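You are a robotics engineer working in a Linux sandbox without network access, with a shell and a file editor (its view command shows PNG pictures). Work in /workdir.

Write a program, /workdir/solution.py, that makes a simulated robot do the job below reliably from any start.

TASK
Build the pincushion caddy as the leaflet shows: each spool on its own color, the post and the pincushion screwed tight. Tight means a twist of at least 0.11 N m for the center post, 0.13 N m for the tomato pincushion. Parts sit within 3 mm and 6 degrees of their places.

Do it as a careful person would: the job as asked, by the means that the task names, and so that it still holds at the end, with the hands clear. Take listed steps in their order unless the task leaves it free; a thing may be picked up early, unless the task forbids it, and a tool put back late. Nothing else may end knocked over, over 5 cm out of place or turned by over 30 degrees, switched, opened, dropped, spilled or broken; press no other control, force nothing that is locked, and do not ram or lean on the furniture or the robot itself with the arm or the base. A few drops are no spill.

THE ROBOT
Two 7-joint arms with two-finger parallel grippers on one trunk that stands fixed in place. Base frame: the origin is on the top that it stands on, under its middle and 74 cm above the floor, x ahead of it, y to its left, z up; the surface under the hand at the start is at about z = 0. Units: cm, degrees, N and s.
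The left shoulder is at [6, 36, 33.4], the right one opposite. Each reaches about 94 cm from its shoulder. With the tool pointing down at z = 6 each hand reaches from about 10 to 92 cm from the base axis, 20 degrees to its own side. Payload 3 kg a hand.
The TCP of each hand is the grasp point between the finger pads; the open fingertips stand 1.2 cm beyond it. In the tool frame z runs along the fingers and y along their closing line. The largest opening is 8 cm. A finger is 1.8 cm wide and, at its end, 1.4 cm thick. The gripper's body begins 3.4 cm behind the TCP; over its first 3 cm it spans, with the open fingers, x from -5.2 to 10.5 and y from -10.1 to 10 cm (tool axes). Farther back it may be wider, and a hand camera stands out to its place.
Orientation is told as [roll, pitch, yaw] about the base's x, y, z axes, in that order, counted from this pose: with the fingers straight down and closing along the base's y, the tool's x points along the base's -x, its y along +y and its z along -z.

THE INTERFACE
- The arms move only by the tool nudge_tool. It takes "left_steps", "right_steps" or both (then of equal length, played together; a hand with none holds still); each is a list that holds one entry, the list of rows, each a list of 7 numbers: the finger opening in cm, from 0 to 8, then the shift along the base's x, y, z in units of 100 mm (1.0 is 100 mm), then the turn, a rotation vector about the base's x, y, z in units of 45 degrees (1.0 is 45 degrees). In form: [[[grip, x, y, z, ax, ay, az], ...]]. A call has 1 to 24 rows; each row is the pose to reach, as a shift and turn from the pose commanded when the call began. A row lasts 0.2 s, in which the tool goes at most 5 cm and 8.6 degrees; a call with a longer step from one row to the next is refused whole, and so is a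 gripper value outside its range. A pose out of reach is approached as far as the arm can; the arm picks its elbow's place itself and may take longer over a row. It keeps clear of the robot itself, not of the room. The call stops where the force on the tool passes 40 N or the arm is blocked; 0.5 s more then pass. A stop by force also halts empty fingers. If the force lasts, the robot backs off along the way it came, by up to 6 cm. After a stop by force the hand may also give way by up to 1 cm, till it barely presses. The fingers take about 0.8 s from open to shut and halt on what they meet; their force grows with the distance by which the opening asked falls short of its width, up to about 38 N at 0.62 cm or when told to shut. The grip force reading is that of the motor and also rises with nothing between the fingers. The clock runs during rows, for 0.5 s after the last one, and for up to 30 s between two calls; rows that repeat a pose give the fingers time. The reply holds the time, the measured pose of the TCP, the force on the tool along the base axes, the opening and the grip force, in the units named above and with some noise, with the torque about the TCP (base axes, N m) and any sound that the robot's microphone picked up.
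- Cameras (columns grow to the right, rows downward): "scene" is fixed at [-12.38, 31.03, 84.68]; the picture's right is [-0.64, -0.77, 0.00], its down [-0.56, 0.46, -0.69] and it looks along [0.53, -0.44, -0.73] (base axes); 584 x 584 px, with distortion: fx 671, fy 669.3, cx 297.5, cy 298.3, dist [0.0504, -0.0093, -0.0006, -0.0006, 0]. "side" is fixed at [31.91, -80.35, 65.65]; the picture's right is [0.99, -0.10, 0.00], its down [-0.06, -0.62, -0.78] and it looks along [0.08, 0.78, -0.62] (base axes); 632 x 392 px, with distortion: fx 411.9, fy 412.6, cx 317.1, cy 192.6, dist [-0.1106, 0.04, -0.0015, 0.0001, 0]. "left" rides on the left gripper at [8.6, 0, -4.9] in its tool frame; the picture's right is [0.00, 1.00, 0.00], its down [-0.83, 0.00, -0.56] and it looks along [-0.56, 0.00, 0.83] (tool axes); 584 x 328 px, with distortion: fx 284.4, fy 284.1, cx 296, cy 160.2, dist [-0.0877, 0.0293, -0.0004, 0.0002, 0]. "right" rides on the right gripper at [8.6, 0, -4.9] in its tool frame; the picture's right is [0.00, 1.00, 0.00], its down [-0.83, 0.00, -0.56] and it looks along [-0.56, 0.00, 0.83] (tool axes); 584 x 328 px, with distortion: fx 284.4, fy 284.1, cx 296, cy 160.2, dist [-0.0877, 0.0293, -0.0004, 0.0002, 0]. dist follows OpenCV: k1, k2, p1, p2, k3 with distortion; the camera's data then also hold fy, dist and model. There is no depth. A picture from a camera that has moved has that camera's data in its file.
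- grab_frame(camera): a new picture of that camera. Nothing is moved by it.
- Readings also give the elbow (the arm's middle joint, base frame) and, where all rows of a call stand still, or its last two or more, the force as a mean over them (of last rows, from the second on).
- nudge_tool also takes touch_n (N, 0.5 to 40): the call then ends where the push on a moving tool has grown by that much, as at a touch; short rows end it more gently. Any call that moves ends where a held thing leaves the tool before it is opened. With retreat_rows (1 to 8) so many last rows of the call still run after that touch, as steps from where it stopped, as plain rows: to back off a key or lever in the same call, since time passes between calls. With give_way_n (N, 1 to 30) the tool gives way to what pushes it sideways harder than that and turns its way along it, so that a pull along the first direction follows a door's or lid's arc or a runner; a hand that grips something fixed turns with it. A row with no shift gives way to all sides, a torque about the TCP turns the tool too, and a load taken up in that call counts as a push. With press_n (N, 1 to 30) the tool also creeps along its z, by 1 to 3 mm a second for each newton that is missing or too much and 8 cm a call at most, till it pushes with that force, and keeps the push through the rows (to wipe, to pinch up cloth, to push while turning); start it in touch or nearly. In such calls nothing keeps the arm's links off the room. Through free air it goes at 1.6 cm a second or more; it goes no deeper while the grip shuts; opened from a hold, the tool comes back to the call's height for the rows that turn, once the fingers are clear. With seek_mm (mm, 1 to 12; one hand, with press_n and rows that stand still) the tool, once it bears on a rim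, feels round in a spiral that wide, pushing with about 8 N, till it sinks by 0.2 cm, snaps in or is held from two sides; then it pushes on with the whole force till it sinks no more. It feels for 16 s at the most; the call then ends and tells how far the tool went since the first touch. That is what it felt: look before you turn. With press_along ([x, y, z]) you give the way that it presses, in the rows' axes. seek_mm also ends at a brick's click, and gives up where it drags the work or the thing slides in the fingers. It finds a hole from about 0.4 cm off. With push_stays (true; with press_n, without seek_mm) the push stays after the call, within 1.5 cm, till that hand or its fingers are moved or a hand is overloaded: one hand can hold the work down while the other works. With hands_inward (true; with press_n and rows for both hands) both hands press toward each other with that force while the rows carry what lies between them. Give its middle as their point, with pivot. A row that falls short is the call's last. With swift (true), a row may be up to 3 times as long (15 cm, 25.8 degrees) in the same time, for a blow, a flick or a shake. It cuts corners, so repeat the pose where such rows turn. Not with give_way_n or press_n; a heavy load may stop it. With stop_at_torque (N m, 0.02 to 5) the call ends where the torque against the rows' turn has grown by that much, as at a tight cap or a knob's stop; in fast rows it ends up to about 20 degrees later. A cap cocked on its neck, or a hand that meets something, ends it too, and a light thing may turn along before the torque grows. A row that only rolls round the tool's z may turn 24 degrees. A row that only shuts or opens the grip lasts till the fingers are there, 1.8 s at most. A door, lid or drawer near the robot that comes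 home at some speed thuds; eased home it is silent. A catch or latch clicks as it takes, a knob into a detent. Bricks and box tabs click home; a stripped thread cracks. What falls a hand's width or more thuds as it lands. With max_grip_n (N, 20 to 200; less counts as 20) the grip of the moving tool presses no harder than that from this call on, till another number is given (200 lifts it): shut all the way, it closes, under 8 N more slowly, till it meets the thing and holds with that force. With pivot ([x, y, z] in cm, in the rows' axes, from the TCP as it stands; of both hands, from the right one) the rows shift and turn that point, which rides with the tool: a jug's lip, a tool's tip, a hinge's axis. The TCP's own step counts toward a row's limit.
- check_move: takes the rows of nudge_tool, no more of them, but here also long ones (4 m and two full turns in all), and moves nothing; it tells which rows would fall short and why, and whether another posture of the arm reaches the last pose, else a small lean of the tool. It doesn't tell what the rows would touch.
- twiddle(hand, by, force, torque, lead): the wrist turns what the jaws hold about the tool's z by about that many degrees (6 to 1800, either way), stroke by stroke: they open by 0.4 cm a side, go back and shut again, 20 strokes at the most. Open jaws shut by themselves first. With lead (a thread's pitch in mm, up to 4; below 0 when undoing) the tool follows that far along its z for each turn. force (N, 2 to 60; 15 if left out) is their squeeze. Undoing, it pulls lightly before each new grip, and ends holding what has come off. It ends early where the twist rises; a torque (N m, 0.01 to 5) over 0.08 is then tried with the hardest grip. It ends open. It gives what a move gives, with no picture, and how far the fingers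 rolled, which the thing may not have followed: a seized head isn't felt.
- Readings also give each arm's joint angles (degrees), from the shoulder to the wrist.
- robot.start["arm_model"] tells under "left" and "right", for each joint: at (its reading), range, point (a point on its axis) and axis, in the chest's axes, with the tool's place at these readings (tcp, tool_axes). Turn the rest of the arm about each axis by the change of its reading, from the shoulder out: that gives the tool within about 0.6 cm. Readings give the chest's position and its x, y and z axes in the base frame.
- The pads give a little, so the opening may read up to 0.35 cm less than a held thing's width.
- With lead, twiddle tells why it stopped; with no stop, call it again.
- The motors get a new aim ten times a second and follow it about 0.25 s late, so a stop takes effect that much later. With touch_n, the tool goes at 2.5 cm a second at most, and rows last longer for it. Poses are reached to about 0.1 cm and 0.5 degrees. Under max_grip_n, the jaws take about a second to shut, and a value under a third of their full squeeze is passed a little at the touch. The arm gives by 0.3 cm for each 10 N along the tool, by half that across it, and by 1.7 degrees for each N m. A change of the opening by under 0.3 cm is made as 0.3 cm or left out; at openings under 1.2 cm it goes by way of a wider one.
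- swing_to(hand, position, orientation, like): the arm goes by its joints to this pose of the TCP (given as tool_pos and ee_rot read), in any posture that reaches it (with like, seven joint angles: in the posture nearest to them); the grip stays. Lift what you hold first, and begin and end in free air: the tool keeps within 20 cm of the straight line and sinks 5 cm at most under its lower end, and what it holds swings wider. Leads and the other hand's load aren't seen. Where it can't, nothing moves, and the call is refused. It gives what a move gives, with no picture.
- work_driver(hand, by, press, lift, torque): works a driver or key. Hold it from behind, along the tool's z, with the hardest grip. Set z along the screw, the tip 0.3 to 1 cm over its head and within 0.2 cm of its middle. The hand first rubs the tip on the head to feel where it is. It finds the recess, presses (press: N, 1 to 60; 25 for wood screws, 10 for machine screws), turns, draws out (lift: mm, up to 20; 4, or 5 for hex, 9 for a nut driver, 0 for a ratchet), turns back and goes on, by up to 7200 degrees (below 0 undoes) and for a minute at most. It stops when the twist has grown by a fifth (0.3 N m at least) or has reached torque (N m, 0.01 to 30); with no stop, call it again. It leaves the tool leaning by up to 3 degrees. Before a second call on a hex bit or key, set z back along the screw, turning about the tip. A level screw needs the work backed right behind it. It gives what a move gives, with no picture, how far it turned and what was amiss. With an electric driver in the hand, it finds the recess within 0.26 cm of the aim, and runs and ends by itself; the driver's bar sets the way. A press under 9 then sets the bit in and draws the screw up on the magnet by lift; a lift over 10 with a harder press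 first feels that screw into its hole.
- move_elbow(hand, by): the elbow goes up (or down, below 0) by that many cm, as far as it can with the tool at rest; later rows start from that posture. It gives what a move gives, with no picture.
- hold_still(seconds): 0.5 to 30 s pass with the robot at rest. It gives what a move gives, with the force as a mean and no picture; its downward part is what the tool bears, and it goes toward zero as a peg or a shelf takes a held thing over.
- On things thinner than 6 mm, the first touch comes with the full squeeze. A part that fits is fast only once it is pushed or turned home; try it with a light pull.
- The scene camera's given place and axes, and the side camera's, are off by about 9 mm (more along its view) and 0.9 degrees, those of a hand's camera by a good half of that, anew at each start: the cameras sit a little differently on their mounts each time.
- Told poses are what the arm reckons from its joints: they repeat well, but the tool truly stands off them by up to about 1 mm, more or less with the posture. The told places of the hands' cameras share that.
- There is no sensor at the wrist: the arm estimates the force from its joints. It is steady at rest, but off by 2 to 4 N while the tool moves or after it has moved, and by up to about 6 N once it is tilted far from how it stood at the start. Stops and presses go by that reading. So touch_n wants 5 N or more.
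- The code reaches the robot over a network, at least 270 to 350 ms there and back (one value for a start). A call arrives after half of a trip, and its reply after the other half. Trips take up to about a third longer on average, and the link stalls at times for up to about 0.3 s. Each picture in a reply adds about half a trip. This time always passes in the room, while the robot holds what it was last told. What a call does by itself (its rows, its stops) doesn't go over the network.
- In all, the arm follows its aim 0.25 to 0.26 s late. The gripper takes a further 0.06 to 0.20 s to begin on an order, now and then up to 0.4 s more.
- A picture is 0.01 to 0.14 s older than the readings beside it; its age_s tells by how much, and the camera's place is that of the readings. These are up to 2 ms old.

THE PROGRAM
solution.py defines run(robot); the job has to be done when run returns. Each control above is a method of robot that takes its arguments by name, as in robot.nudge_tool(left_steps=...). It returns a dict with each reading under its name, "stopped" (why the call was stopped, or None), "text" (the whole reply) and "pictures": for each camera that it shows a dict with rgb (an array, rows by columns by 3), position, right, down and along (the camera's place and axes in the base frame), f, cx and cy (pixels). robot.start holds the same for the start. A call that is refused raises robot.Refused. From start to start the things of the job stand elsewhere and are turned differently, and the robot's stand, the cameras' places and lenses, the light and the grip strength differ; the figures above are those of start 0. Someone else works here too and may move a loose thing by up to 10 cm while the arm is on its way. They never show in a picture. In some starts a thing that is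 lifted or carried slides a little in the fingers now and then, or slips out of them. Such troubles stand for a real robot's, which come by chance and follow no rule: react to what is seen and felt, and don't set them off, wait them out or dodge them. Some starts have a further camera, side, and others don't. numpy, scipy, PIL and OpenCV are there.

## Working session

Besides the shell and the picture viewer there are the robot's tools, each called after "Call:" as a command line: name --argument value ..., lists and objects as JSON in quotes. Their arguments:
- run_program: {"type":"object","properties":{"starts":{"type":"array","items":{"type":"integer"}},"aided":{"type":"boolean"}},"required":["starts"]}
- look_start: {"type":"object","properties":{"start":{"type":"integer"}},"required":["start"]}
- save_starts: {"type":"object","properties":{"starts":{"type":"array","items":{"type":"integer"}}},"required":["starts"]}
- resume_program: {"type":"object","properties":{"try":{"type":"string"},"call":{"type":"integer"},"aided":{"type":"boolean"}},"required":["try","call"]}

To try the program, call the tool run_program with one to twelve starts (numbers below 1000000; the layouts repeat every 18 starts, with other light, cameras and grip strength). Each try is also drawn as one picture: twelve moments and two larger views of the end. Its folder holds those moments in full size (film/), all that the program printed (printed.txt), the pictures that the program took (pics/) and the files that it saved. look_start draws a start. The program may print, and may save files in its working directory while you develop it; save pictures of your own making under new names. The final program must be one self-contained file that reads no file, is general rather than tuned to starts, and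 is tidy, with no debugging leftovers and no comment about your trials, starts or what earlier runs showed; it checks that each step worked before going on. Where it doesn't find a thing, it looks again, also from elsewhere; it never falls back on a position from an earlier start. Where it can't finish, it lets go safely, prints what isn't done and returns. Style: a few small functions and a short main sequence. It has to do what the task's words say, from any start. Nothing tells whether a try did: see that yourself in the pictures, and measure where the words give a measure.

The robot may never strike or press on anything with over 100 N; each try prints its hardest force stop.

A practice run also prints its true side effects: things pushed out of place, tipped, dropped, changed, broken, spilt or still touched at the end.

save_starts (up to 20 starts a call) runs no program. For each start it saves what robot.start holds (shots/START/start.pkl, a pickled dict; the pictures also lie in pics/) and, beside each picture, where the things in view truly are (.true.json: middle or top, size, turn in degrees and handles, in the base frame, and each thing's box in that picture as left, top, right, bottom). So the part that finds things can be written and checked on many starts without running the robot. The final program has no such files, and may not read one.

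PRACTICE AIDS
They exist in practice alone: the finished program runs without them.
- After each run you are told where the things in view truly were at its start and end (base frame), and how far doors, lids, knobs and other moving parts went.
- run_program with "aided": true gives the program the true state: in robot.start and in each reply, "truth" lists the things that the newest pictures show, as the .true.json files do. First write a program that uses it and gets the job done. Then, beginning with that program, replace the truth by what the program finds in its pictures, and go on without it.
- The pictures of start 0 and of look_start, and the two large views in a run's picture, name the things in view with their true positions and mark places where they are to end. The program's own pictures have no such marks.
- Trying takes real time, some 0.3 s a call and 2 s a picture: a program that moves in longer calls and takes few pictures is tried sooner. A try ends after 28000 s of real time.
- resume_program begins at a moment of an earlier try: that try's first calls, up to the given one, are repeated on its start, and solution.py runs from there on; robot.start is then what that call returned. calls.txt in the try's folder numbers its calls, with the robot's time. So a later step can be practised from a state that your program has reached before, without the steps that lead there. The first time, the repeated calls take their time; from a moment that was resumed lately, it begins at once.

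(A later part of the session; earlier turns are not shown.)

```bash
cd /workdir && cat dev/30_shapes.py dev/40_vision.py
```

```text
# ---------------------------------------------------------------- the things

THREADS = ("purple", "yellow", "pink", "blue")
# A paint is a streak in log(red / green) and log(blue / green), counted from the cream of the base:
# its middle, its half length and its width; then its log(brightness).
PAINTS = {
    "purple": ((0.35, 0.78), (0.06, 0.14), 0.05, -0.7), "yellow": ((0.12, -0.95), (0, 0.2), 0.035, -0.55),
    "pink": ((0.39, 0.28), (0.05, 0.05), 0.04, -0.35), "blue": ((-0.42, 0.73), (0.13, -0.1), 0.05, -0.85),
    "red": ((1.3, -0.05), (0.35, 0.12), 0.08, -1.1), "leaf": ((-0.6, -0.43), (0.15, 0), 0.05, -0.65),
    "teal": ((-0.43, 0.09), (0.05, 0), 0.04, -0.4), "mat": ((-0.55, -0.1), (0.06, 0.01), 0.04, -0.7),
    "wood": ((0.21, -0.24), (0.035, -0.05), 0.025, -0.35), "brown": ((0.23, -0.09), (0.05, -0.06), 0.025, -1.1),
    "brass": ((0.19, -0.7), (0.04, -0.2), 0.04, -0.6), "dark": ((0.34, -0.4), (0.05, -0.07), 0.06, -1.2),
    "cream": ((0, 0), (0.015, -0.02), 0.018, 0), "paper": ((-0.02, 0.07), (0.015, -0.02), 0.02, 0),
    "felt": ((-0.08, 0.155), (0.015, -0.02), 0.02, -0.4), "table": ((0.07, -0.04), (0.02, -0.03), 0.02, -0.3)}
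PAINT = {name: i for i, name in enumerate([*PAINTS, "disc"])}


class Shape:
    """Skin rows hold a point, its normal, an area and a paint. Crease rows hold a point, its step
    along the crease and two normals: it shows as an edge where only the first faces the eye.
    Solids are what hides other things and what the hand avoids."""

    def __init__(self, skin=(), creases=(), solids=()):
        self.skin, self.creases = np.reshape(skin, (-1, 8)), np.reshape(creases, (-1, 12))
        self.solids = list(solids)

    def __add__(self, other):
        return Shape(np.vstack([self.skin, other.skin]), np.vstack([self.creases, other.creases]),
                     self.solids + other.solids)

    def moved(self, T):
        skin, creases = self.skin.copy(), self.creases.reshape(-1, 4, 3) @ T[:3, :3].T
        skin[:, :3], skin[:, 3:6] = apply(T, skin[:, :3]), skin[:, 3:6] @ T[:3, :3].T
        creases[:, 0] += T[:3, 3]
        return Shape(skin, creases, [(T @ at, half) for at, half in self.solids])


def cylinder(radius, bottom, top):
    return along_z((bottom + top) / 2), (radius, (top - bottom) / 2)


def lathe(profile, solids=()):
    """A turned shape; the profile (radius, z, paint up to the next point) runs up the outside."""
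    def around(*vectors, count):
        turns = Rotation.from_euler("z", np.arange(count)[:, None] * 2 * np.pi / count)
        return np.hstack([turns.apply(v) for v in vectors])

    corners = np.array([(r, 0, z) for r, z, _ in profile])
    sides = np.diff(corners, axis=0)
    normals = np.cross((0, 1, 0), sides) / norm(sides, axis=1, keepdims=True)
    facets = Rotation.from_euler("z", [[-5], [5]], degrees=True)
    skin, creases = [], [np.zeros((0, 12))]
    for k, (side, normal) in enumerate(zip(sides, normals)):
        rings = int(norm(side) / 0.3) + 1
        for point in corners[k] + np.outer(np.arange(rings) + 0.5, side) / rings:
            rest = (point[0] * norm(side) / rings * np.pi / 18, PAINT[profile[k][2]])
            skin.append(np.hstack([around(point, normal, count=36), np.tile(rest, (36, 1))]))
            if side[2]:
                creases += [around(point, side / rings, *pair, count=36) for pair in itertools.permutations(facets.apply(normal))]
        if k:
            pairs, count = list(itertools.permutations(normals[k - 1:k + 1])), int(12 + 20 * corners[k, 0])
            if profile[k][2] != profile[k - 1][2]:
                pairs.append((normals[k - 1] + normal, -normals[k - 1] - normal))
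            creases += [around(corners[k], (0, 2 * np.pi * corners[k, 0] / count, 0), *pair, count=count) for pair in pairs]
    return Shape(np.vstack(skin), np.vstack(creases), solids)


def slab(outline, thickness, paint, solids=()):
    """A flat thing with its top at z = 0; the outline runs counterclockwise."""
    points = np.column_stack([outline, np.zeros(len(outline))])
    along = (np.roll(points, -1, 0) - np.roll(points, 1, 0)) / 2
    up = np.tile(UP, (len(points), 1))
    out = np.cross(along, up)
    creases = [np.hstack([rim, along, *pair]) for rim, face in ((points, up), (points - thickness * up, -up))
               for pair in itertools.permutations((face, out))]
    step = np.ptp(outline, axis=0).max() / 40
    grid = itertools.product(*[np.arange(low + step / 2, high, step) for low, high in zip(outline.min(0), outline.max(0))])
    skin = [(x, y, 0, 0, 0, 1, step ** 2, PAINT[paint]) for x, y in grid
            if cv2.pointPolygonTest(np.float32(outline), (x, y), False) > 0]
    return Shape(skin, creases, solids)


def rectangle(x, y):
    corners = np.array([(x, y), (-x, y), (-x, -y), (x, -y), (x, y)])
    return np.vstack([np.linspace(a, b, 30, endpoint=False) for a, b in zip(corners, corners[1:])])


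def hole(radius, paint):
    return lathe([(radius + 0.01, 0, paint), (radius, 0, paint), (radius, -0.1, None)])


PINS = [frame(yaw=yaw) @ frame((4, 0, 0)) for yaw in (45, 135, 225, 315)]


def base_shape():
    """The base on its mat; its frame lies in the middle of its top."""
    edge = [(5.65 + 0.55 * np.cos(a), 0.55 * (np.sin(a) - 1), "cream") for a in np.linspace(0, np.pi / 2, 4)]
    shape = lathe([(0, -1.4, "cream"), (6.2, -1.4, "cream"), *edge, (0.38, 0, "brass"), (0.38, 1, "brass"),
                   (0.28, 1.1, "brass"), (0, 1.1, None)], [cylinder(6.1, -1.4, -0.05), cylinder(0.38, 0, 1.05)])
    shape += lathe([(8.2, -1.4, "mat"), (6.4, -1.4, None)], [cylinder(15, -1.7, -1.4)])
    disc = lathe([(1.74, 0, "cream"), (1.73, 0, "disc"), (0.19, 0, None)])
    pin = lathe([(0.19, 0.2, "brass"), (0.19, 5.3, None)], [cylinder(0.2, 0, 5.6)])
    for T in PINS:
        shape.skin = shape.skin[norm(shape.skin[:, :3] - T[:3, 3], axis=1) > 1.73]
        shape += (disc + pin).moved(T)
    return shape


def spool_shape(thread):
    end = [(0.25, 2.03), (0.37, 2.15), (1.42, 2.15), (1.5, 2.07), (1.5, 1.87)]
    return lathe([(0, -2.03, "dark"), *[(r, -z, "wood") for r, z in end], (1.43, -1.72, thread), (1.43, 1.72, "wood"),
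                  *[(r, z, "wood") for r, z in end[:0:-1]], (0.25, 2.03, "dark"), (0, 2.03, None)],
                 [cylinder(1.44, -2.06, 2.06)])


def post_shape():
    return lathe([(0, -3.2, "dark"), (0.45, -3.2, "brown"), (1, -3.2, "brown"), (1.09, -3.11, "brown"),
                  (1.09, 1.36, "brown"), (1, 1.45, "brown"), (0.39, 1.45, "brass"), (0.39, 3.1, "brass"),
                  (0.29, 3.2, "brass"), (0, 3.2, None)], [cylinder(1.09, -3.2, 1.45), cylinder(0.39, 1.45, 3.2)])


def tomato_shape():
    """A lobed ball on a wooden collar; eight cords run down its grooves from a star."""
    def at(latitude):
        return 2.8 * np.cos(latitude), 0.22 + 1.95 * np.sin(latitude)

    shape = lathe([(0, -2.1, "wood"), (1.25, -2.1, "wood"), *[(*at(a), "red") for a in np.linspace(-1.1, np.pi / 2, 19)]],
                  [cylinder(2.55, -0.3, 0.7), cylinder(1.8, -1, 1.5), cylinder(1.15, -2.05, 1.85)])
    shape.skin[shape.skin[:, 2] > 2.01, 7] = PAINT["leaf"]
    latitudes = np.r_[np.linspace(1.265, 1.14, 5), np.linspace(1.1, -1.1, 22)]
    (r, z), half = at(latitudes), np.interp(latitudes, (1.11, 1.265), (0.075, 0.32))
    for side, yaw in itertools.product((-1, 1), range(0, 360, 45)):
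        points = np.column_stack([np.sqrt(r ** 2 - half ** 2), side * half, z])
        normals = (points - (0, 0, 0.22)) / np.square((2.8, 2.8, 1.95))
        shape += Shape(creases=np.hstack([points, np.gradient(points, axis=0), normals, -normals])).moved(frame(yaw=yaw))
    lobes = np.abs(np.sin(4 * np.arctan2(shape.creases[:, 1], shape.creases[:, 0])))
    shape.creases[:, :2] *= np.where(shape.creases[:, 2] > -1.6, 0.945 + 0.055 * lobes, 1)[:, None]
    return shape


def plate_shape():
    t = np.linspace(-2.1, 2.1, 40)
    petal = np.column_stack([2.817 + 2.558 * np.cos(t), 1.575 * np.sin(t) * (1 + 0.129 * np.cos(t) * (1 - np.cos(t))), 0 * t])
    outline = np.vstack([apply(T @ frame((-4, 0, 0)), petal) for T in PINS])[:, :2]
    shape = slab(outline, 0.5, "teal") + hole(0.48, "teal")
    for T in PINS:
        shape += (hole(0.3, "teal") + Shape(solids=[(frame((-1, 0, -0.25)), (2.3, 1.35, 0.25))])).moved(T)
    return shape.moved(along_z(0.25))


def board_shape():
    """The felt of a board, with room left for the pegs and the rails."""
    pegs = [(frame((-6, y, 0.6)), (0.45, 0.6)) for y in (-3.5, 5.5)]
    rails = [(frame((x, 0.5, 0.6)), (0.3, 3.2, 0.6)) for x in (3, 7)]
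    return slab(rectangle(12.15, 9.15), 0, "felt", [(along_z(-0.5), (12.5, 9.5, 0.5))] + pegs + rails)


def leaflet_shape():
    """The leaning sheet, known by its lower half and the table round its foot, with the room behind it."""
    sheet = slab(rectangle(16.2, 21), 0, "paper", [(along_z(-14.2), (16.5, 23, 15))]).moved(frame(pitch=-55))
    sheet.skin = sheet.skin[sheet.skin[:, 2] < 0]
    table = slab(rectangle(6, 27), 0, "table").moved(frame((-7, 0, -13.3))).skin
    table = table[(table[:, 0] < -9.5) | (np.abs(table[:, 1]) > 21.5)]
    return sheet + Shape(table, solids=[(frame((30, 0, 0)), (20, 200, 200))])


BASE, BOARD, LEAFLET, DISC = base_shape(), board_shape(), leaflet_shape(), hole(1.9, "disc")


def grip(width, height, lean=0, short=0, roll=0):
    """How wide a part is for the fingers, and the tool's frame in the part's frame."""
    return width, frame((0, 0, height), pitch=lean) @ along_z(short) @ frame(yaw=roll) @ DOWN


def round_grips(width, length, standing, leaning):
    """From above, then slanted to stand the thing up, then across and along it as it lies."""
    return [grip(width, standing), *[grip(width, leaning, lean, 0.65) for lean in (-45, -55, 60)],
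            grip(width, 0, -90, 0.6), grip(length, 0, -90, 0.5, 90), grip(length, 0, -90, 0.44 * width, 90),
            *[grip(width, height, lean, 0.8) for lean in (90, -90, 105, -105, 75, -75, 120, -120, -60, 135, -135, -45)
              for height in (0.7, 0.9 - length / 2)], grip(length, 0, -90, 0.55 * width, 90)]


class Part:
    """A loose part; its frame lies in its middle, with z along its axis.

    Over its seat on the base it meets its pin or stud at the height entry, and sinks freely to
    the height rest; from there it is screwed down until it takes the twist. It is handled the same
    after a turn by step, though a lobed one doesn't look the same. It may be laid down at the tilts
    in lying; a tilt under doubt can't last."""

    def __init__(self, name, shape, paint, grips, seat, entry, rest=0.0, twist=0.0,
                 step=5, lobed=False, lying=(90,), doubt=40):
        self.name, self.shape, self.paint, self.grips = name, shape, paint, grips
        self.seat, self.entry, self.rest, self.twist = along_z(seat), entry, rest, twist
        self.lying, self.doubt, self.freedom = lying, doubt, np.array([1, 1, 1, 1, 1, 1 if lobed else 1e-3])
        self.turns = np.array([frame(yaw=yaw, roll=roll) for roll in ((0,) if twist else (0, 180))
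                               for yaw in range(0, 360, step)])
        self.T, self.done = None, False

    def put_at(self, T, like):
        """Puts the shape at T, and counts it from that turn of T which is most like the other frame."""
        turn = self.turns[((T @ self.turns)[:, :3, :3] * like[:3, :3]).sum((1, 2)).argmax()]
        self.T, self.shape = T @ turn, self.shape.moved(inv(turn))


def caddy_parts():
    """The parts in the order of the leaflet."""
    plate_grips = [grip(6, 0.45), grip(6, 1.1)]
    tomato_grips = [grip(5.3, 0.3), *[grip(5.3, 0, lean, 0.3) for lean in (-25, 25, -50, 55, -75, 90)],
                    *[grip(5.3, 0.2, lean, 0.7) for lean in (-126, -45, 45)]]
    return [Part("center post", post_shape(), "brown", round_grips(2.1, 6.4, 1.3, 0.3), 3.2, 1.1, 0.5, 0.11),
            *[Part(f"{thread} spool", spool_shape(thread), thread, round_grips(2.96, 4.3, 1.45, 1.1), 2.15, 5.6)
              for thread in THREADS],
            Part("petal plate", plate_shape(), "teal", plate_grips, 4.9, 1.75, step=90, lobed=True, lying=(), doubt=4),
            Part("pincushion", tomato_shape(), "red", tomato_grips, 7.25, 1.25, 0.75, 0.13, lobed=True, lying=(50, 86), doubt=8)]


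# ---------------------------------------------------------------- pictures

# The outline of a finger as (x, y from its pad, z) in the tool frame.
FINGER_HULL = np.array([(x * side, y, z) for side in (-1, 1) for x, y, z in (
    (0.85, 0, 1.05), (0.85, 1.35, 1.05), (0.9, 0, -3.4), (0.9, 2.6, -3.4))])


GK, GW, GS, GL = 4, 1, 2.5, 0.25


class View:
    """A picture of a hand's camera, with the tool's frame and the camera's mount on it."""

    def __init__(self, picture, tool, mount, opening):
        self.tool, self.mount, self.opening = tool, mount, opening
        self.focal = np.array([picture["f"], picture.get("fy", picture["f"])])
        self.middle = np.array([picture["cx"], picture["cy"]])
        self.dist = np.array(picture.get("dist", np.zeros(5)), float)
        self.rgb = picture["rgb"]
        self.tones = cv2.cvtColor(self.rgb.astype(np.float32) / 255, cv2.COLOR_RGB2Lab) * np.float32([0.7, 1, 1])
        self.usable = np.zeros(self.rgb.shape[:2], np.float32)
        self.usable[2:-2, 2:-2] = 1
        self.inside = self.usable.copy()
        for side in (-1, 1):
            self.cover(self.usable, apply(tool, (FINGER_HULL + (0, opening / 2, 0)) * (1, side, 1)), 3)
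        slope = (cv2.Scharr(self.tones, -1, 1, 0) + 1j * cv2.Scharr(self.tones, -1, 0, 1)) / 32
        grain = -(slope ** 2).sum(2) / ((np.abs(slope) ** 2).sum(2) + GK ** 2)
        self.grain = grain + GW * gaussian_filter(grain, GS)
        levels = np.log(cv2.GaussianBlur(self.rgb.astype(np.float32), (0, 0), 0.7) + 12)
        self.colours = levels @ np.float32([[1, 0, 1 / 3], [-1, -1, 1 / 3], [0, 1, 1 / 3]])

    def judge(self, white):
        """Works out for each paint and pixel how much speaks for it, from -1 to 1."""
        likely = []
        for middle, streak, width, brightness in PAINTS.values():
            spread = np.outer((*streak, 0), (*streak, 0)) + np.diag([width, width, 0.3]) ** 2
            off = (self.colours - np.float32(white + (*middle, brightness))) @ np.float32(np.linalg.cholesky(inv(spread)))
            likely.append((1 + (off * off).sum(2) / 8) ** -5.5 / np.float32(np.sqrt(np.linalg.det(spread))))
        share = np.array(likely + [sum(likely[:len(THREADS)])]) / (sum(likely) + 3)
        share[PAINT["wood"]] += share[PAINT["dark"]]
        evidence = np.clip(4 * share - 1, -1, 1)
        for large in (PAINT["paper"], PAINT["felt"]):
            evidence[large] = share[large] - share[PAINT["table"]]
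        self.evidence = evidence

    @property
    def camera(self):
        return self.tool @ self.mount

    def project(self, points, shift=np.eye(4)):
        camera = self.camera @ shift
        local = (points - camera[:3, 3]) @ camera[:3, :3]
        xy = np.clip(local[..., :2] / np.maximum(local[..., 2:], 1e-3), -2, 2)
        k1, k2, p1, p2, k3 = self.dist
        r2 = (xy ** 2).sum(-1, keepdims=True)
        xy = xy * (1 + r2 * (k1 + r2 * (k2 + r2 * k3)) + 2 * xy @ [[p2], [p1]]) + r2 * (p2, p1)
        return xy * self.focal + self.middle

    def cover(self, mask, points, margin):
        """Clears the mask over the hull of the points."""
        hull = cv2.convexHull(np.int32(self.project(points).round()))
        cv2.fillConvexPoly(mask, hull, 0)
        cv2.polylines(mask, [hull], True, 0, 2 * margin)

    def ground(self, pixels, heights):
        """The points at these heights that show at the pixels."""
        xy = cv2.undistortPoints(((pixels - self.middle) / self.focal)[:, None], np.eye(3), self.dist)[:, 0]
        rays = np.column_stack([xy, np.ones(len(xy))]) @ self.camera[:3, :3].T
        return self.camera[:3, 3] + rays * ((heights - self.camera[2, 3]) / np.minimum(rays[:, 2], -0.01))[:, None]

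    def sample(self, image, pixels):
        grid = np.float32(pixels).reshape(len(pixels), -1, 2)
        return cv2.remap(image, grid, None, cv2.INTER_LINEAR).reshape(pixels.shape[:-1] + image.shape[2:])

    def hidden(self, points, solids):
        """Which points lie behind a solid."""
        ray = self.camera[:3, 3] - points
        steps = np.geomspace(0.3, 14, 28)[:, None, None] * ray / norm(ray, axis=1, keepdims=True)
        hidden = np.zeros(len(points), bool)
        for T, half in solids:
            hidden |= distance(points + steps, T, half).min(0) < -0.04
        return hidden

    def outline(self, shape, poses):
        """For each point that shows as an edge: its pose's number, the point, its pixel and its step in pixels."""
        eyes, (points, _, first, second) = (inv(poses) @ self.camera)[:, :3, 3], shape.creases.reshape(-1, 4, 3).swapaxes(0, 1)
        which, rows = np.nonzero((eyes @ first.T > (points * first).sum(1)) & (eyes @ second.T < (points * second).sum(1)))
        ends = apply(poses[which], points[rows, None] + [[0], [1]] * shape.creases[rows, None, 3:6])
        pixels = self.project(ends)
        return which, points[rows], pixels[:, 0], pixels[:, 1] - pixels[:, 0]

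    def index(self, pixels):
        x, y = np.moveaxis(np.clip(pixels + 0.5, 0, np.subtract(self.usable.shape[::-1], 1)).astype(int), -1, 0)
        return y, x

    def edges(self, shape, T, reach, others=()):
        """Edge points of the shape, the pixels of the nearby edges, their normals and weights."""
        _, points, pixels, along = self.outline(shape, T[None])
        solids = [(T @ at, half) for at, half in shape.solids] + list(others)
        keep = (self.usable[self.index(pixels)] > 0) & ~self.hidden(apply(T, points), solids) & (norm(along, axis=1) > 0.2)
        points, pixels, normals = points[keep], pixels[keep], along[keep] @ [[0, 1], [-1, 0]]
        normals /= norm(normals, axis=1, keepdims=True)
        if not len(points):
            return points, pixels, normals, np.zeros(0)
        steps = np.arange(-reach - 1, reach + 1.1, 0.5)
        lines = pixels[:, None] + steps[:, None] * normals[:, None]
        beside = normals[:, None] @ [[0, 1], [-1, 0]]
        tones = sum(self.sample(self.tones, lines + k * beside) for k in (-1, 0, 1)) / 3
        slope = norm(tones[:, 2:] - tones[:, :-2], axis=2)
        before, at, after = slope[:, :-2], slope[:, 1:-1], slope[:, 2:]
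        peaks = at * (at >= before) * (at > after) * np.exp(-0.7 * (steps[2:-2] / reach) ** 2)
        best = np.arange(len(points)), peaks.argmax(1)
        offset = steps[2:-2][best[1]] + 0.25 * (after - before)[best] / ((2 * at - before - after)[best] + 1e-6)
        weights = np.clip(peaks[best] / 5 - 0.2, 0, 1)
        return points, pixels + np.where(weights > 0, offset, 0)[:, None] * normals, normals, weights


def adjust(misses, weights, v, looseness, scale):
    """Robust Gauss-Newton steps on misses(v); each v is also held to zero within its looseness."""
    for _ in range(4):
        miss = misses(v)
        J = np.transpose([(misses(v + step) - miss) / 1e-4 for step in 1e-4 * np.eye(len(v))])
        trust = weights / (1 + (miss / scale) ** 2) ** 2
        prior = 1 / np.square(looseness)
        v = v - np.linalg.solve((J.T * trust) @ J + np.diag(prior), (J.T * trust) @ miss + prior * v)
    return v


def refine(shape, T, views, looseness, others=(), mount_looseness=(), reaches=(4, 3, 2, 1.5)):
    """Lays the shape's edges on those of the pictures; with mount_looseness the camera's mount is
    fitted too. Gives the frame and the share of the edges that were met."""
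    looseness, mount = np.r_[looseness, mount_looseness], views[0].mount
    v = np.zeros(len(looseness))
    for reach in reaches:
        found = [view.edges(shape, T @ screw_step(v), reach, others) for view in views]
        weights = np.concatenate([f[3] for f in found])

        def misses(v):
            shift = inv(views[0].mount) @ mount @ screw_step(v[6:]) if len(v) > 6 else np.eye(4)
            return np.concatenate([((view.project(apply(T @ screw_step(v), points), shift) - pixels) * normals).sum(1)
                                   for view, (points, pixels, normals, _) in zip(views, found)])

        v = adjust(misses, weights, v, looseness, reach / 2)
        for view in views if len(v) > 6 else ():
            view.mount = mount @ screw_step(v[6:])
    return T @ screw_step(v), (weights * (np.abs(misses(v)) < 0.8)).sum() / max(len(weights), 30)


def unexplained(view, paint, alike, hiding):
    """The view's evidence, without the paint where things (shape and frame) are alike,
    and without all else where things may hide what is sought."""
    masks = view.usable.copy(), view.usable.copy()
    for mask, things in zip(masks, (alike, hiding)):
        for shape, T in things:
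            view.cover(mask, apply(T, shape.creases[:, :3]), 1)
    evidence, own = view.evidence * masks[1], view.evidence[PAINT[paint]]
    evidence[PAINT[paint]] = own * np.where(own > 0, *masks)
    return evidence


def support(shape, poses, views, evidence):
    """For each pose: the pixels that speak for its colours less those against, and all that it covers."""
    area = np.cumsum(shape.skin[:, 6])
    skin = shape.skin[np.searchsorted(area, (np.arange(200) + RANDOM.random(200)) / 200 * area[-1])]
    points, normals = apply(poses, skin[:, :3]), skin[:, 3:6] @ poses[:, :3, :3].swapaxes(1, 2)
    score, covered = np.zeros((2, len(poses)))
    for view, votes in zip(views, evidence):
        ray = view.camera[:3, 3] - points
        size = np.maximum((ray * normals).sum(2), 0) / norm(ray, axis=2) ** 3 * area[-1] / 200 * view.focal.prod()
        y, x = view.index(view.project(points))
        score += (size * votes[skin[:, 7].astype(int), y, x]).sum(1)
        covered += (size * view.usable[y, x]).sum(1)
    return score, covered


def edge_support(shape, poses, view):
    """For each pose, how well the picture's grain runs along its outline, as pixels of a narrow band."""
    which, _, pixels, along = view.outline(shape, poses)
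    along, at = along @ (1, -1j), view.index(pixels)
    met = (view.grain[at] * along ** 2).real / (np.abs(along) + 1e-6) * view.usable[at]
    return np.bincount(which, met, len(poses)) * GL * view.focal[0] / norm((poses - view.camera)[:, :3, 3], axis=1)


def search(shape, poses, views, evidence, spread):
    """Breeds the poses that the colours, and later the edges too, support best; gives the winner."""
    for k in range(10):
        score = support(shape, poses, views, evidence)[0]
        if k > 1:
            score += sum(edge_support(shape, poses, view) for view in views)
        best = poses[score.argsort()[::-1][:30 - 3 * k]]
        steps = screw_step(RANDOM.normal(size=(150, 6)) * spread * 0.75 ** k)
        poses = np.vstack([best, np.resize(best, (150, 4, 4)) @ steps])
    return best[0]


def colour_share(shape, T, views, evidence):
    score, covered = support(shape, T[None], views, evidence)
    return score[0] / max(covered[0], 60)


def guesses(part, views, evidence, seat):
    """The seat, and random poses at the pixels that show the part's paint."""
    places = [seat[None, :3, 3]]
    for view, votes in zip(views, evidence):
        pixels = np.argwhere(cv2.blur(votes[PAINT[part.paint]], (5, 5)) > 0.3)[:, ::-1]
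        if len(pixels):
            places.append(view.ground(RANDOM.choice(pixels, 600), RANDOM.uniform(0.5, 5, 600)))
    places = np.vstack(places)
    places = RANDOM.choice(places[norm(places[:, :2] - seat[:2, 3], axis=1) < 60], 1500)
    angles = np.column_stack([RANDOM.uniform(-180, 180, 1500), RANDOM.choice([0, 0, 0, 45, 90, 90, 90, 135], 1500)])
    poses = screw_step(np.column_stack([places, Rotation.from_euler("ZY", angles, degrees=True).as_rotvec()]))
    return np.vstack([poses, [seat] * 10])
```

```bash
cd /workdir && cat dev/50_bench.py
```

```text
# ---------------------------------------------------------------- knowing where things are

FLAT = np.array([1, 1, 1e-4, 1e-4, 1e-4, 0.2])
LOOSE = np.array([0.5, 0.5, 0.5, 0.25, 0.25, 0.25])
OVER_PARTS = [(frame(), (200, 200, 7.5))]
UNSEEN = [(frame((40, 0, 0)), (28, 60, 28)), (frame((70, 0, 0)), (10, 200, 200))]


def find_standing(name, shape, around, within, views):
    """The frame of a large thing that stands on the table somewhere around a place."""
    poses = frame(around) @ screw_step(RANDOM.uniform(-1, 1, (2000, 6)) * (within, within, 0, 0, 0, np.pi / 4))
    evidence = [view.evidence * view.usable for view in views]
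    T = search(shape, poses, views, evidence, 2 * FLAT)
    if colour_share(shape, T, views, evidence) < 0.1:
        raise Setback(f"the {name} isn't in sight")
    return refine(shape, T, views, FLAT, reaches=(10, 6, 4, 2))[0]


class Bench:
    """The arms, and what their cameras have shown of the work place."""

    def __init__(self, robot):
        self.robot, readings = robot, dict(robot.start)
        self.arms = left, right = [Arm(robot, side, readings) for side in ("left", "right")]
        left.other, right.other = right, left
        self.arm, self.parts, self.setbacks = left, caddy_parts(), 0
        self.base, self.leaflet, self.boards = None, None, []

    def placed(self, without=None):
        """The shapes and frames of the parts."""
        return [(part.shape, self.base @ part.seat if part.done else part.T)
                for part in self.parts if part.T is not None and part is not without]

    def solids(self, without=None):
        if self.leaflet is None:
            return UNSEEN
        things = [(BASE, self.base), (LEAFLET, self.leaflet), *[(BOARD, T) for T in self.boards], *self.placed(without)]
        return [(T @ at, half) for shape, T in things for at, half in shape.solids]

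    def travel(self, arm, posture, without=None):
        """Parks the other arm and swings this one to the posture."""
        solids = self.solids(without) + OVER_PARTS
        if norm(arm.other.tool[:3, 3] - arm.other.chain(PARKED[None])[0][0, :3, 3]) > 3:
            arm.other.swing(PARKED, solids)
        self.arm = arm
        arm.swing(posture, solids)

    def look(self):
        arm = self.arm
        arm.call("hold_still", seconds=0.5)
        view = View(self.robot.grab_frame(camera=arm.side)["pictures"][arm.side], arm.tool, arm.mount,
                    arm.read("gripper_width"))
        view.judge(np.median(view.colours, (0, 1)) - (*PAINTS["table"][0], -0.2) if arm.white is None else arm.white)
        return view

    def overlook(self, arm, target, away, lean=10, yaws=(0, -15, 15)):
        """A view of the target from above in a list, which is empty if the arm can't get there."""
        cameras = [[frame(target, yaw, -lean) @ along_z(away) @ frame(yaw=90, roll=180)] for yaw in yaws]
        postures, costs = arm.postures(cameras @ inv(arm.mount), self.solids() + OVER_PARTS, 0)
        for k in costs.argsort()[:np.isfinite(costs).sum()]:
            with contextlib.suppress(NoWay):
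                self.travel(arm, postures[k])
                return [self.look()]
        return []

    def sweep(self, arm):
        """Views of the base and the boards."""
        side = 1 if arm.side == "left" else -1
        arm.fingers(0)
        return [view for y in (-12, 5, 22) for view in self.overlook(arm, self.base[:3, 3] + (-3, side * y, -1.7), 40)]

    def circle(self, arm):
        """Close views of the base from all round."""
        paths = np.array([[frame(self.base[:3, 3] + (x, y, 12), yaw + roll) @ DOWN for roll in (0, 80, 160, 240)]
                          for yaw in range(0, 360, 30) for x, y in ((0, 0), (3, -3), (3, 3))])
        postures, costs = arm.postures(paths, self.solids() + OVER_PARTS, 0)
        best = (costs + np.tile((0, 0.4, 0.4), 12)).argmin()
        if np.isinf(costs[best]):
            raise Setback(f"the {arm.side} hand can't get over the base")
        self.travel(arm, postures[best])
        views = []
        for tool in paths[best]:
            arm.go(tool)
            views.append(self.look())
        return views

    def calibrate(self, arm):
        """Finds how the arm's camera sits on its hand and what its white is; gives the far views."""
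        aside = RANDOM.uniform(-6, 6) * self.setbacks
        first = self.overlook(arm, (30, aside, 0), 50, 15) + self.overlook(arm, (40, aside, 0), 50)
        self.base = find_standing("base", BASE, (28, aside, 1.7), 18, first)
        self.leaflet = find_standing("leaflet", LEAFLET, self.base[:3, 3] + (30, 0, 11.6), 14, first)
        far, near = first + self.sweep(arm), self.circle(arm)
        for views, reaches in ((far, (12, 8, 4)), (far + near, (16, 12, 8, 5, 3, 2, 1.5))):
            for view in views:
                view.mount = far[0].mount
            self.base, fit = refine(BASE, self.base, views, FLAT, (), (0.1,) * 3 + (0.003,) * 3, reaches)
        if fit < 0.75:
            raise Setback(f"the {arm.side} camera's pictures of the base don't agree")
        cream = apply(self.base, [frame((0, 0, 0), yaw)[:3, 0] * r for yaw in (0, 90, 180, 270) for r in (2, 3, 4, 5)])
        arm.mount = far[0].mount
        arm.white = np.median(np.vstack([view.sample(view.colours, view.project(cream)) for view in near]), 0)
        for view in far + near:
            view.judge(arm.white)
        self.match_discs(near)
        return far

    def match_discs(self, views):
        """Gives each spool the pin whose disc has its colour."""
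        ring = [frame(yaw=yaw)[:3, 0] * 1.2 for yaw in range(0, 360, 30)]
        votes = [[sum(view.sample(view.evidence[PAINT[thread]], view.project(apply(self.base @ pin, ring))).sum()
                      for view in views) for pin in PINS] for thread in THREADS]
        pins = dict(zip(THREADS, linear_sum_assignment(votes, maximize=True)[1]))
        for part in self.parts:
            if part.paint in pins:
                part.seat = PINS[pins[part.paint]] @ along_z(part.seat[2, 3])

    def map_out(self, views):
        """Finds the leaflet, the boards and the parts."""
        self.leaflet = find_standing("leaflet", LEAFLET, self.leaflet[:3, 3], 8, views)
        self.boards = [find_standing("board", BOARD, self.base[:3, 3] + (0, y, -0.7), 12, views) for y in (-20, 20)]
        self.find_loose(views)

    def find_loose(self, views, wanted=None):
        """A part that doesn't show counts as still being in the way where it was, unless it is wanted."""
        for part in self.parts[::-1]:
            before = part.T
            if not part.done:
                self.find(part, views, True)
            if part.T is None and part is not wanted:
                part.T = before

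    def follow_base(self, views):
        """Fits the base anew where it has been."""
        others = [(T @ at, half) for shape, T in self.placed() for at, half in shape.solids]
        T, fit = refine(BASE, self.base, views, FLAT + (0, 0, 0.05, 0, 0, 0), others, reaches=(6, 3, 2, 1.5))
        if fit < 0.6:
            raise Setback("the base isn't where it was")
        self.base = T

    def fit(self, part, views, spread, hiding=(), anywhere=False):
        """The part's frame or None. It is refined from where the part was and, unless that suits the
        views very well, from where a search puts it."""
        leaflet = [(LEAFLET, self.leaflet)] if anywhere else []
        discs = [(DISC, self.base @ pin) for pin in PINS if anywhere and part.paint in THREADS]
        evidence = [unexplained(view, part.paint, leaflet + discs, [*leaflet, *hiding]) for view in views]
        best, least = None, 0.0
        for T in [None] if part.T is None else [part.T, None]:
            if T is None:
                starts = guesses(part, views, evidence, self.base @ part.seat) if anywhere else part.T[None]
                T = search(part.shape, starts, views, evidence, spread)
            T, fit = refine(part.shape, T, views, spread * part.freedom, self.solids(part))
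            share = colour_share(part.shape, T, views, evidence)
            if share > 0.2 and fit > 0.3 and fit + share / 2 > least:
                best, least = T, fit + share / 2 + 0.08
            if least > 1.3:
                break
        return best

    def find(self, part, views, anywhere=False):
        """Looks for a part that isn't held, and lets it rest on the table, its pin or its stud."""
        before, others = np.eye(4) if part.T is None else part.T, self.placed(part)
        T = part.T = self.fit(part, views, LOOSE * (1.5 if anywhere else 1), others, anywhere)
        if T is None:
            return
        if abs(T[2, 2]) > np.cos(np.radians(part.doubt)):
            part.T = aligned(T, UP * np.sign(T[2, 2]))
            upright = self.fit(part, views, LOOSE * (1, 1, 1, 1e-3, 1e-3, 1), others)
            T = T if upright is None else upright
        elif 90 in part.lying and abs(T[2, 2]) < 0.25:
            T = aligned(T, T[:3, 2] * (1, 1, 0))
        skin = np.pad(apply(T, part.shape.skin[:, :3]), ((0, 0), (0, 1)))
        sunk = -clearance(skin, [(at, half) for at, half in self.solids(part) if at[2, 3] < 0.8])
        ray = views[-1].camera[:3, 3] - T[:3, 3]
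        part.put_at(frame(ray / ray[2] * max(sunk, 0)) @ T, before)
        if self.height_over_seat(part) < part.entry + 0.5:
            self.follow_base(views)
            part.T[:2, 3] = (self.base @ part.seat)[:2, 3]
            part.T = refine(part.shape, part.T, views, (1e-4, 1e-4, 0.5, 1e-4, 1e-4, 1e-4), self.solids(part))[0]

    def height_over_seat(self, part):
        """Infinite unless the part stands upright over its seat."""
        if part.T is None or abs(part.T[2, 2]) < 0.999:
            return np.inf
        off = part.T[:3, 3] - (self.base @ part.seat)[:3, 3]
        return off[2] if norm(off[:2]) < 0.45 and off[2] > -0.7 else np.inf

    def inspect(self, part):
        """Looks at a part from nearby and from two sides."""
        views = []
        for arm, lean in itertools.product((self.arm, self.arm.other), (15, 40)):
            if len(views) < 2:
                arm.fingers(0)
                views += self.overlook(arm, part.T[:3, 3], 30, lean, range(0, 360, 30))
        if views:
            self.find(part, views)
        if part.T is None:
            raise Setback(f"the {part.name} isn't where it was")

    def survey(self, wanted):
        """Looks everything over, and farther round until the wanted part shows."""
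        views = self.sweep(self.arm)
        try:
            self.follow_base(views)
        except Setback:
            T = find_standing("base", BASE, self.base[:3, 3], 12, views)
            self.base = max((T @ frame(yaw=yaw) for yaw in (0, 90, 180, 270)), key=lambda T: T[:3, 0] @ self.base[:3, 0])
            self.follow_base(views)
        self.find_loose(views, wanted)
        for x, y in ((45, 20), (15, 20), (30, 50), (30, -50), (15, -20), (45, -20)):
            if wanted.T is not None:
                return
            arm = self.arms[int(y < 0)]
            arm.fingers(0)
            views = self.overlook(arm, (x, y, 0), 45, 0) + self.overlook(arm, (x, y * 0.7, 0), 50, 15)
            if views:
                self.find(wanted, views, True)
        if wanted.T is None:
            raise Setback(f"the {wanted.name} is nowhere in sight")
```

```bash
cd /workdir && cat dev/60_work.py
```

```text
# ---------------------------------------------------------------- handling the parts

HIGH, NEAR, FAR, LIFT, SHOVE = 16.0, 3.5, 10.0, 6.0, 7.0
ELBOW_ROOM = 17.0
THREAD_PITCH, STOP_TWIST = 0.125, 0.25
LIGHT_GRIP, HARD_GRIP = 20, 200


def opening_for(width):
    return min(8.0, 1.15 * width + 0.9)


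def lifted(tool):
    return raised(tool, max(HIGH - tool[2, 3], 0))


def way_in(tool):
    """The frames by which the hand comes to grasp, and lifts."""
    return [lifted(tool @ along_z(-FAR)), tool @ along_z(-NEAR), tool, raised(tool, LIFT)]


def way_out(tool):
    return [lifted(tool)] + way_in(tool)[2::-1]


def way_round(tool):
    return way_in(tool)[:3] + [tool @ frame(yaw=45), tool @ frame(yaw=90)]


def best_of(bench, arm, frames, grip, way, solids):
    """Of the frames of a part, the one at which the arm has most room: its cost, it, and the first posture."""
    width, hold = grip
    frames = frames[(frames @ hold)[:, 2, 2] < -0.3]
    paths = np.array([way(T @ hold) for T in frames]).reshape(len(frames), len(way(hold)), 4, 4)
    gap = clearance(hand_spheres(paths, opening_for(width)), solids).min(1)
    cost = 2 * np.exp(-np.maximum(gap, 0) / 0.5) + 3 * np.abs(paths[:, 2, 2, 1])
    cost += RANDOM.random(len(cost)) * 0.5 * bench.setbacks
    few = [k for k in (cost + RANDOM.random(len(cost))).argsort() if gap[k] > 0][:30]
    if not few:
        return np.inf, None, None
    postures, strain = arm.postures(paths[few], solids, opening_for(width), 10)
    best = (cost[few] + strain).argmin()
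    return cost[few][best] + strain[best], frames[few][best], postures[best]


def free_spots(bench, part, tilt):
    """Frames for the part on the most open places on and round the boards, well away from the
    shoulders and from the part whose turn it is."""
    grid = [(x, y, 0 if x < 10 and abs(y) < 7 else -1) for x in range(-9, 20, 2) for y in range(-14, 15, 2)]
    spots = np.vstack([apply(T, grid) for T in bench.boards])
    spots = spots[cdist(spots[:, :2], [arm.points[0, :2] for arm in bench.arms]).min(1) > 23]
    due = next(other for other in bench.parts if not other.done)
    if due is not part:
        spots = spots[norm(spots - due.T[:3, 3], axis=1) > ELBOW_ROOM + 2]
    gap = np.min([np.where(T[2, 3] > spots[:, 2] - 0.2, distance(spots + UP, T, half), np.inf)
                  for T, half in bench.solids(part)], 0)
    spots, gap = spots[gap > 3.5], gap[gap > 3.5]
    liking = np.minimum(gap, 7) - 0.1 * norm(spots - bench.base[:3, 3], axis=1) + 2 * spots[:, 2]
    liking += 2 * RANDOM.random(len(spots))
    lowest = apply(frame(pitch=tilt), part.shape.skin[:, :3])[:, 2].min()
    return np.reshape([frame(spots[k] - lowest * UP, yaw, tilt) for k in liking.argsort()[::-1][:10]
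                       for yaw in range(0, 360, 30)], (-1, 4, 4))


def handy_spots(bench, part, tilt):
    """Free spots from which the lying part can be stood up."""
    spots = [best_of(bench, arm, free_spots(bench, part, tilt), part.grips[1], way_in, bench.solids(part))[1]
             for arm in bench.arms * 4]
    return np.reshape([T @ frame(yaw=yaw) for T in spots if T is not None for yaw in (0, 180)], (-1, 4, 4))


def plan(bench, part, grips, goals):
    """The best arm and grip to take the part to one of the goals, or None."""
    options = []
    for (rank, grip), arm in itertools.product(enumerate(grips), bench.arms if len(goals) else ()):
        cost, start, posture = best_of(bench, arm, part.T @ part.turns, grip, way_in, bench.solids(part))
        if np.isfinite(cost):
            more, goal, goal_posture = best_of(bench, arm, goals, grip, way_out, bench.solids(part))
            options.append((cost + more + 0.7 * rank ** 0.5 + 0.3 * (arm is not bench.arm),
                            arm, grip, start, posture, goal, goal_posture))
    return min((option for option in options if np.isfinite(option[0])), key=lambda option: option[0], default=None)


def approach(bench, arm, part, grip, posture):
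    """Brings the open fingers round the part, looking at it twice on the way."""
    width, hold = grip
    arm.fingers(opening_for(width))
    bench.travel(arm, posture)
    for stage in (1, 2):
        before = part.T
        bench.find(part, [bench.look()])
        if part.T is None or norm((part.T - before)[:3, 3]) > 1.5 or part.T[:3, 2] @ before[:3, 2] < 0.9:
            raise Setback(f"the {part.name} isn't where it was")
        if arm.go(way_in(part.T @ hold)[stage], touch_n=10) > 0.4:
            raise Setback(f"the hand can't get to the {part.name}")


def shut_on(arm, part, width, force):
    if abs(arm.fingers(0, max_grip_n=force) - width) > 0.5:
        arm.fingers(opening_for(width))
        raise Setback(f"the fingers missed the {part.name}")


def check_hold(bench, part):
    """Looks how the part sits in the fingers, where it can only slide along the pads; gives the view."""
    arm, view = bench.arm, bench.look()
    if arm.read("gripper_width") < 1:
        arm.load, part.T = None, None
        raise Setback(f"the {part.name} slipped out")
    between = copy.copy(view)
    between.usable = view.inside
    part.T, closing = arm.tool @ arm.holding, np.abs(arm.holding[1, :3])
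    T = bench.fit(part, [between], np.r_[0.52 - 0.5 * closing, 0.005 + 0.2 * closing])
    if T is None:
        raise Setback(f"the {part.name} doesn't sit well in the fingers")
    part.T, arm.holding = T, inv(arm.tool) @ T
    return view


def pick(bench, arm, part, grip, posture):
    approach(bench, arm, part, grip, posture)
    shut_on(arm, part, grip[0], LIGHT_GRIP)
    arm.holding = inv(grip[1])
    arm.load = (*arm.holding[:3, 3], norm(part.shape.skin[:, :3], axis=1).max())
    for tool in way_in(arm.tool)[::-3]:
        arm.go(tool)


def let_go(arm):
    """Opens the fingers and draws the hand back and up."""
    if arm.grip == 0 and arm.read("gripper_width") > 1:
        arm.fingers(opening_for(arm.read("gripper_width")))
    arm.load = None
    if arm.tool[2, 3] < HIGH - 1:
        for tool in way_in(arm.tool)[1::-1]:
            arm.go(tool, touch_n=15)


def lower(bench, part, goal, height):
    """Takes the held part down to the height over the goal, or to a touch; gives how far over it it stays."""
    arm = bench.arm
    tool = raised(goal, height) @ inv(arm.holding)
    for _ in range(3):
        if arm.go(tool, 0.12, touch_n=7) < 0.3:
            break
    return arm.tool[2, 3] - tool[2, 3]


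def set_down(bench, part, goal):
    arm = bench.arm
    check_hold(bench, part)
    arm.go(raised(goal, 1.0) @ inv(arm.holding), touch_n=10)
    lower(bench, part, goal, -0.15)


def set_on(bench, part, goal):
    """Lines the held part up over its pin or stud and slips it on."""
    arm, on_base = bench.arm, inv(bench.base) @ goal
    for _ in range(3):
        for _ in range(4):
            bench.follow_base([check_hold(bench, part)])
            goal = bench.base @ on_base
            if clearance(hand_spheres(goal @ inv(arm.holding), arm.read("gripper_width")), bench.solids(part)) < 0:
                raise Setback(f"the {part.name} has slid too far in the fingers")
            over = raised(goal, part.entry + 0.7) @ inv(arm.holding)
            off = norm((over - arm.tool)[:3, 3])
            arm.go(over, touch_n=10)
            if off < 0.25:
                break
        if lower(bench, part, goal, max(part.entry - 0.9, part.rest) - 0.15) < 0.4:
            if part.rest or lower(bench, part, goal, -0.15) < 0.4:
                return
        arm.go(over)
    raise Setback(f"the {part.name} doesn't go on")


def carry(bench, part, option, put):
    """Takes the part to its goal; if it can't be put there, it goes back to where it was."""
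    _, arm, grip, start, posture, goal, goal_posture = option
    part.put_at(part.T, start)
    pick(bench, arm, part, grip, posture)
    origin, origin_posture = part.T, arm.joints
    try:
        check_hold(bench, part)
        bench.travel(arm, goal_posture, part)
        put(bench, part, goal)
    except Setback:
        arm.go(lifted(arm.tool))
        if arm.still_holds():
            bench.travel(arm, origin_posture, part)
            for height in (LIFT, 1.0, -0.15):
                lower(bench, part, origin, height)
        raise
    part.T = arm.tool @ arm.holding
    let_go(arm)
    bench.find(part, [bench.look()])


def set_aside(bench, part):
    """Stands the part up on a free spot, or else lays it down anew; tells whether there was a way."""
    option = plan(bench, part, part.grips[:4], free_spots(bench, part, 0))
    for tilt, spots in itertools.product(part.lying, (handy_spots, free_spots)):
        option = option or plan(bench, part, part.grips, spots(bench, part, tilt))
    if option is not None:
        carry(bench, part, option, set_down)
    return option is not None


def set_home(bench, part):
    """Takes the part from above to its seat; tells whether there was a way."""
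    seats = bench.base @ part.seat @ part.turns
    option = plan(bench, part, [grip for grip in part.grips if grip[1][2, 2] < -0.99], seats[seats[:, 2, 2] > 0])
    if option is not None:
        carry(bench, part, option, set_on)
    return option is not None


def shove(bench, part):
    """Pushes the part toward the open with the shut fingers, if there is a way."""
    middle, solids = part.T[:3, 3], bench.solids(part)
    skin = apply(part.T, part.shape.skin[::9, :3]) - middle

    def room(push, lowest):
        swept = np.vstack([middle + skin + k * push for k in (0.5, 0.75, 1)])
        return min(distance(swept, T, half).min() for T, half in solids + STAND if T[2, 3] > lowest)

    pushes = [frame(yaw=yaw)[:3, 0] * SHOVE for yaw in RANDOM.uniform(0, 30) + np.arange(0, 360, 30)]
    pushes = sorted((push for push in pushes if room(push, 0.3) > -0.3), key=lambda push: -room(push, 3))
    for push, arm in itertools.product(pushes[:7], bench.arms):
        def way(tool):
            return way_in(tool)[:3] + [frame(push) @ tool]

        behind = middle + push / SHOVE * ((skin @ push).min() / SHOVE - 2.2) + 0.9 * UP
        tools = np.array([frame(behind, yaw, lean) @ frame(yaw=roll) @ DOWN for yaw in range(0, 360, 20)
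                          for lean in (0, 20, 35, 50) for roll in (0, 180)])
        _, tool, posture = best_of(bench, arm, tools, (0, np.eye(4)), way, solids)
        if tool is not None:
            arm.fingers(0)
            bench.travel(arm, posture)
            return all(arm.go(goal, touch_n=7) < 0.4 for goal in way(tool)[1:])


def advance(bench, part):
    """One move that gets the part onto its seat, or nearer to that."""
    if set_home(bench, part):
        return
    bench.inspect(part)
    gaps = {other: norm((other.T - part.T)[:3, 3]) for other in bench.parts if not other.done and other.T is not None}
    nearest = [other for other in sorted(gaps, key=gaps.get) if gaps[other] < ELBOW_ROOM]
    if not set_home(bench, part) and not any(set_aside(bench, thing) for thing in nearest):
        shove(bench, part)
        raise Setback(f"there was no way to take hold of the {part.name}")


def stroke(arm, part, angle, **limit):
    """Turns the part to the right and lets go; gives the twist that it took."""
    width = part.grips[0][0]
    shut_on(arm, part, width, HARD_GRIP)
    before = arm.tool
    turns = np.linspace(0, angle, int(angle / 6) + 2)[1:]
    stopped = arm.nudge([(0, 0, -THREAD_PITCH * turn / 360, 0, 0, -turn) for turn in turns], **limit)["stopped"]
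    loaded = arm.read("ft_torque")[2]
    arm.fingers(width + 1.1)
    twist = loaded - arm.read("ft_torque")[2]
    back = Rotation.from_matrix((before @ inv(arm.tool))[:3, :3]).as_rotvec(degrees=True)[2]
    arm.nudge([(0, 0, 0, 0, 0, turn) for turn in np.linspace(0, back, int(abs(back) / 20) + 2)[1:]])
    return STOP_TWIST if stopped else twist


def tighten(arm, part):
    """Runs the part down in long strokes and, once it resists, draws it up in short ones. One reading
    can be far off, so it takes several that lie well over the part's twist; gives their mean."""
    firm = []
    for _ in range(50):
        twists = [stroke(arm, part, 90, stop_at_torque=STOP_TWIST)]
        if twists[0] < 0.5 * part.twist:
            firm = []
            continue
        for _ in range(3):
            twists.append(stroke(arm, part, 8))
            if twists[-1] < 0.5 * part.twist:
                break
            firm, twists = firm + [twist for twist in twists if twist > 1.3 * part.twist], []
            if sum(firm) > 5.5 * part.twist and len(firm) > 1:
                return np.mean(firm)
    raise Setback(f"the {part.name} doesn't get tight")


def screw_down(bench, part):
    grip = part.grips[0]
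    _, start, posture, arm = min(
        [(*best_of(bench, arm, part.T @ part.turns, grip, way_round, bench.solids(part)), arm) for arm in bench.arms],
        key=lambda option: option[0] + (option[3] is not bench.arm))
    if posture is None:
        raise Setback(f"no hand can turn the {part.name}")
    part.put_at(part.T, start)
    approach(bench, arm, part, grip, posture)
    twist = tighten(arm, part)
    let_go(arm)
    bench.find(part, [bench.look()])
    if bench.height_over_seat(part) > 0.25:
        raise Setback(f"the {part.name} isn't screwed home")
    print(f"The {part.name} is tight at {twist:.2f} N m.")


def install(bench, part):
    if bench.setbacks:
        bench.survey(part)
    for _ in range(9):
        if part.T is None:
            bench.survey(part)
        if bench.height_over_seat(part) < part.rest + 0.3:
            if part.twist:
                screw_down(bench, part)
            part.done = True
            return
        advance(bench, part)
    raise Setback(f"the {part.name} doesn't get to its place")


def persist(bench, step, *arguments):
    """Tries a step until it works, with the hands drawn back after each setback."""
    for bench.setbacks in range(12):
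        try:
            return step(bench, *arguments)
        except Setback as setback:
            print(f"Setback: {setback}.")
            withdraw(bench.arm)
    raise Setback("too many setbacks")


def withdraw(arm):
    """Sets down what the hand still holds, right where it is, and draws the hand back."""
    if arm.still_holds():
        arm.go(raised(arm.tool, 1.5 - arm.tool[2, 3]), 0.3, touch_n=7)
    let_go(arm)


def get_ready(bench, arm):
    if bench.leaflet is None:
        for each in bench.arms:
            each.grip = 0.0
            each.go(raised(each.tool, 42 - each.tool[2, 3]), 3)
            each.go(frame((42 - each.tool[0, 3], 0, 0)) @ each.tool, 3)
    bench.map_out(bench.calibrate(arm))


def run(robot):
    bench = Bench(robot)
    try:
        for arm in bench.arms:
            persist(bench, get_ready, arm)
        for part in bench.parts:
            persist(bench, install, part)
        print("The caddy is built.")
    except Setback as setback:
        print(f"Stopped: {setback}. Not done:", ", ".join(part.name for part in bench.parts if not part.done))
    with contextlib.suppress(Setback):
        bench.arm.swing(PARKED, bench.solids() + OVER_PARTS)
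```

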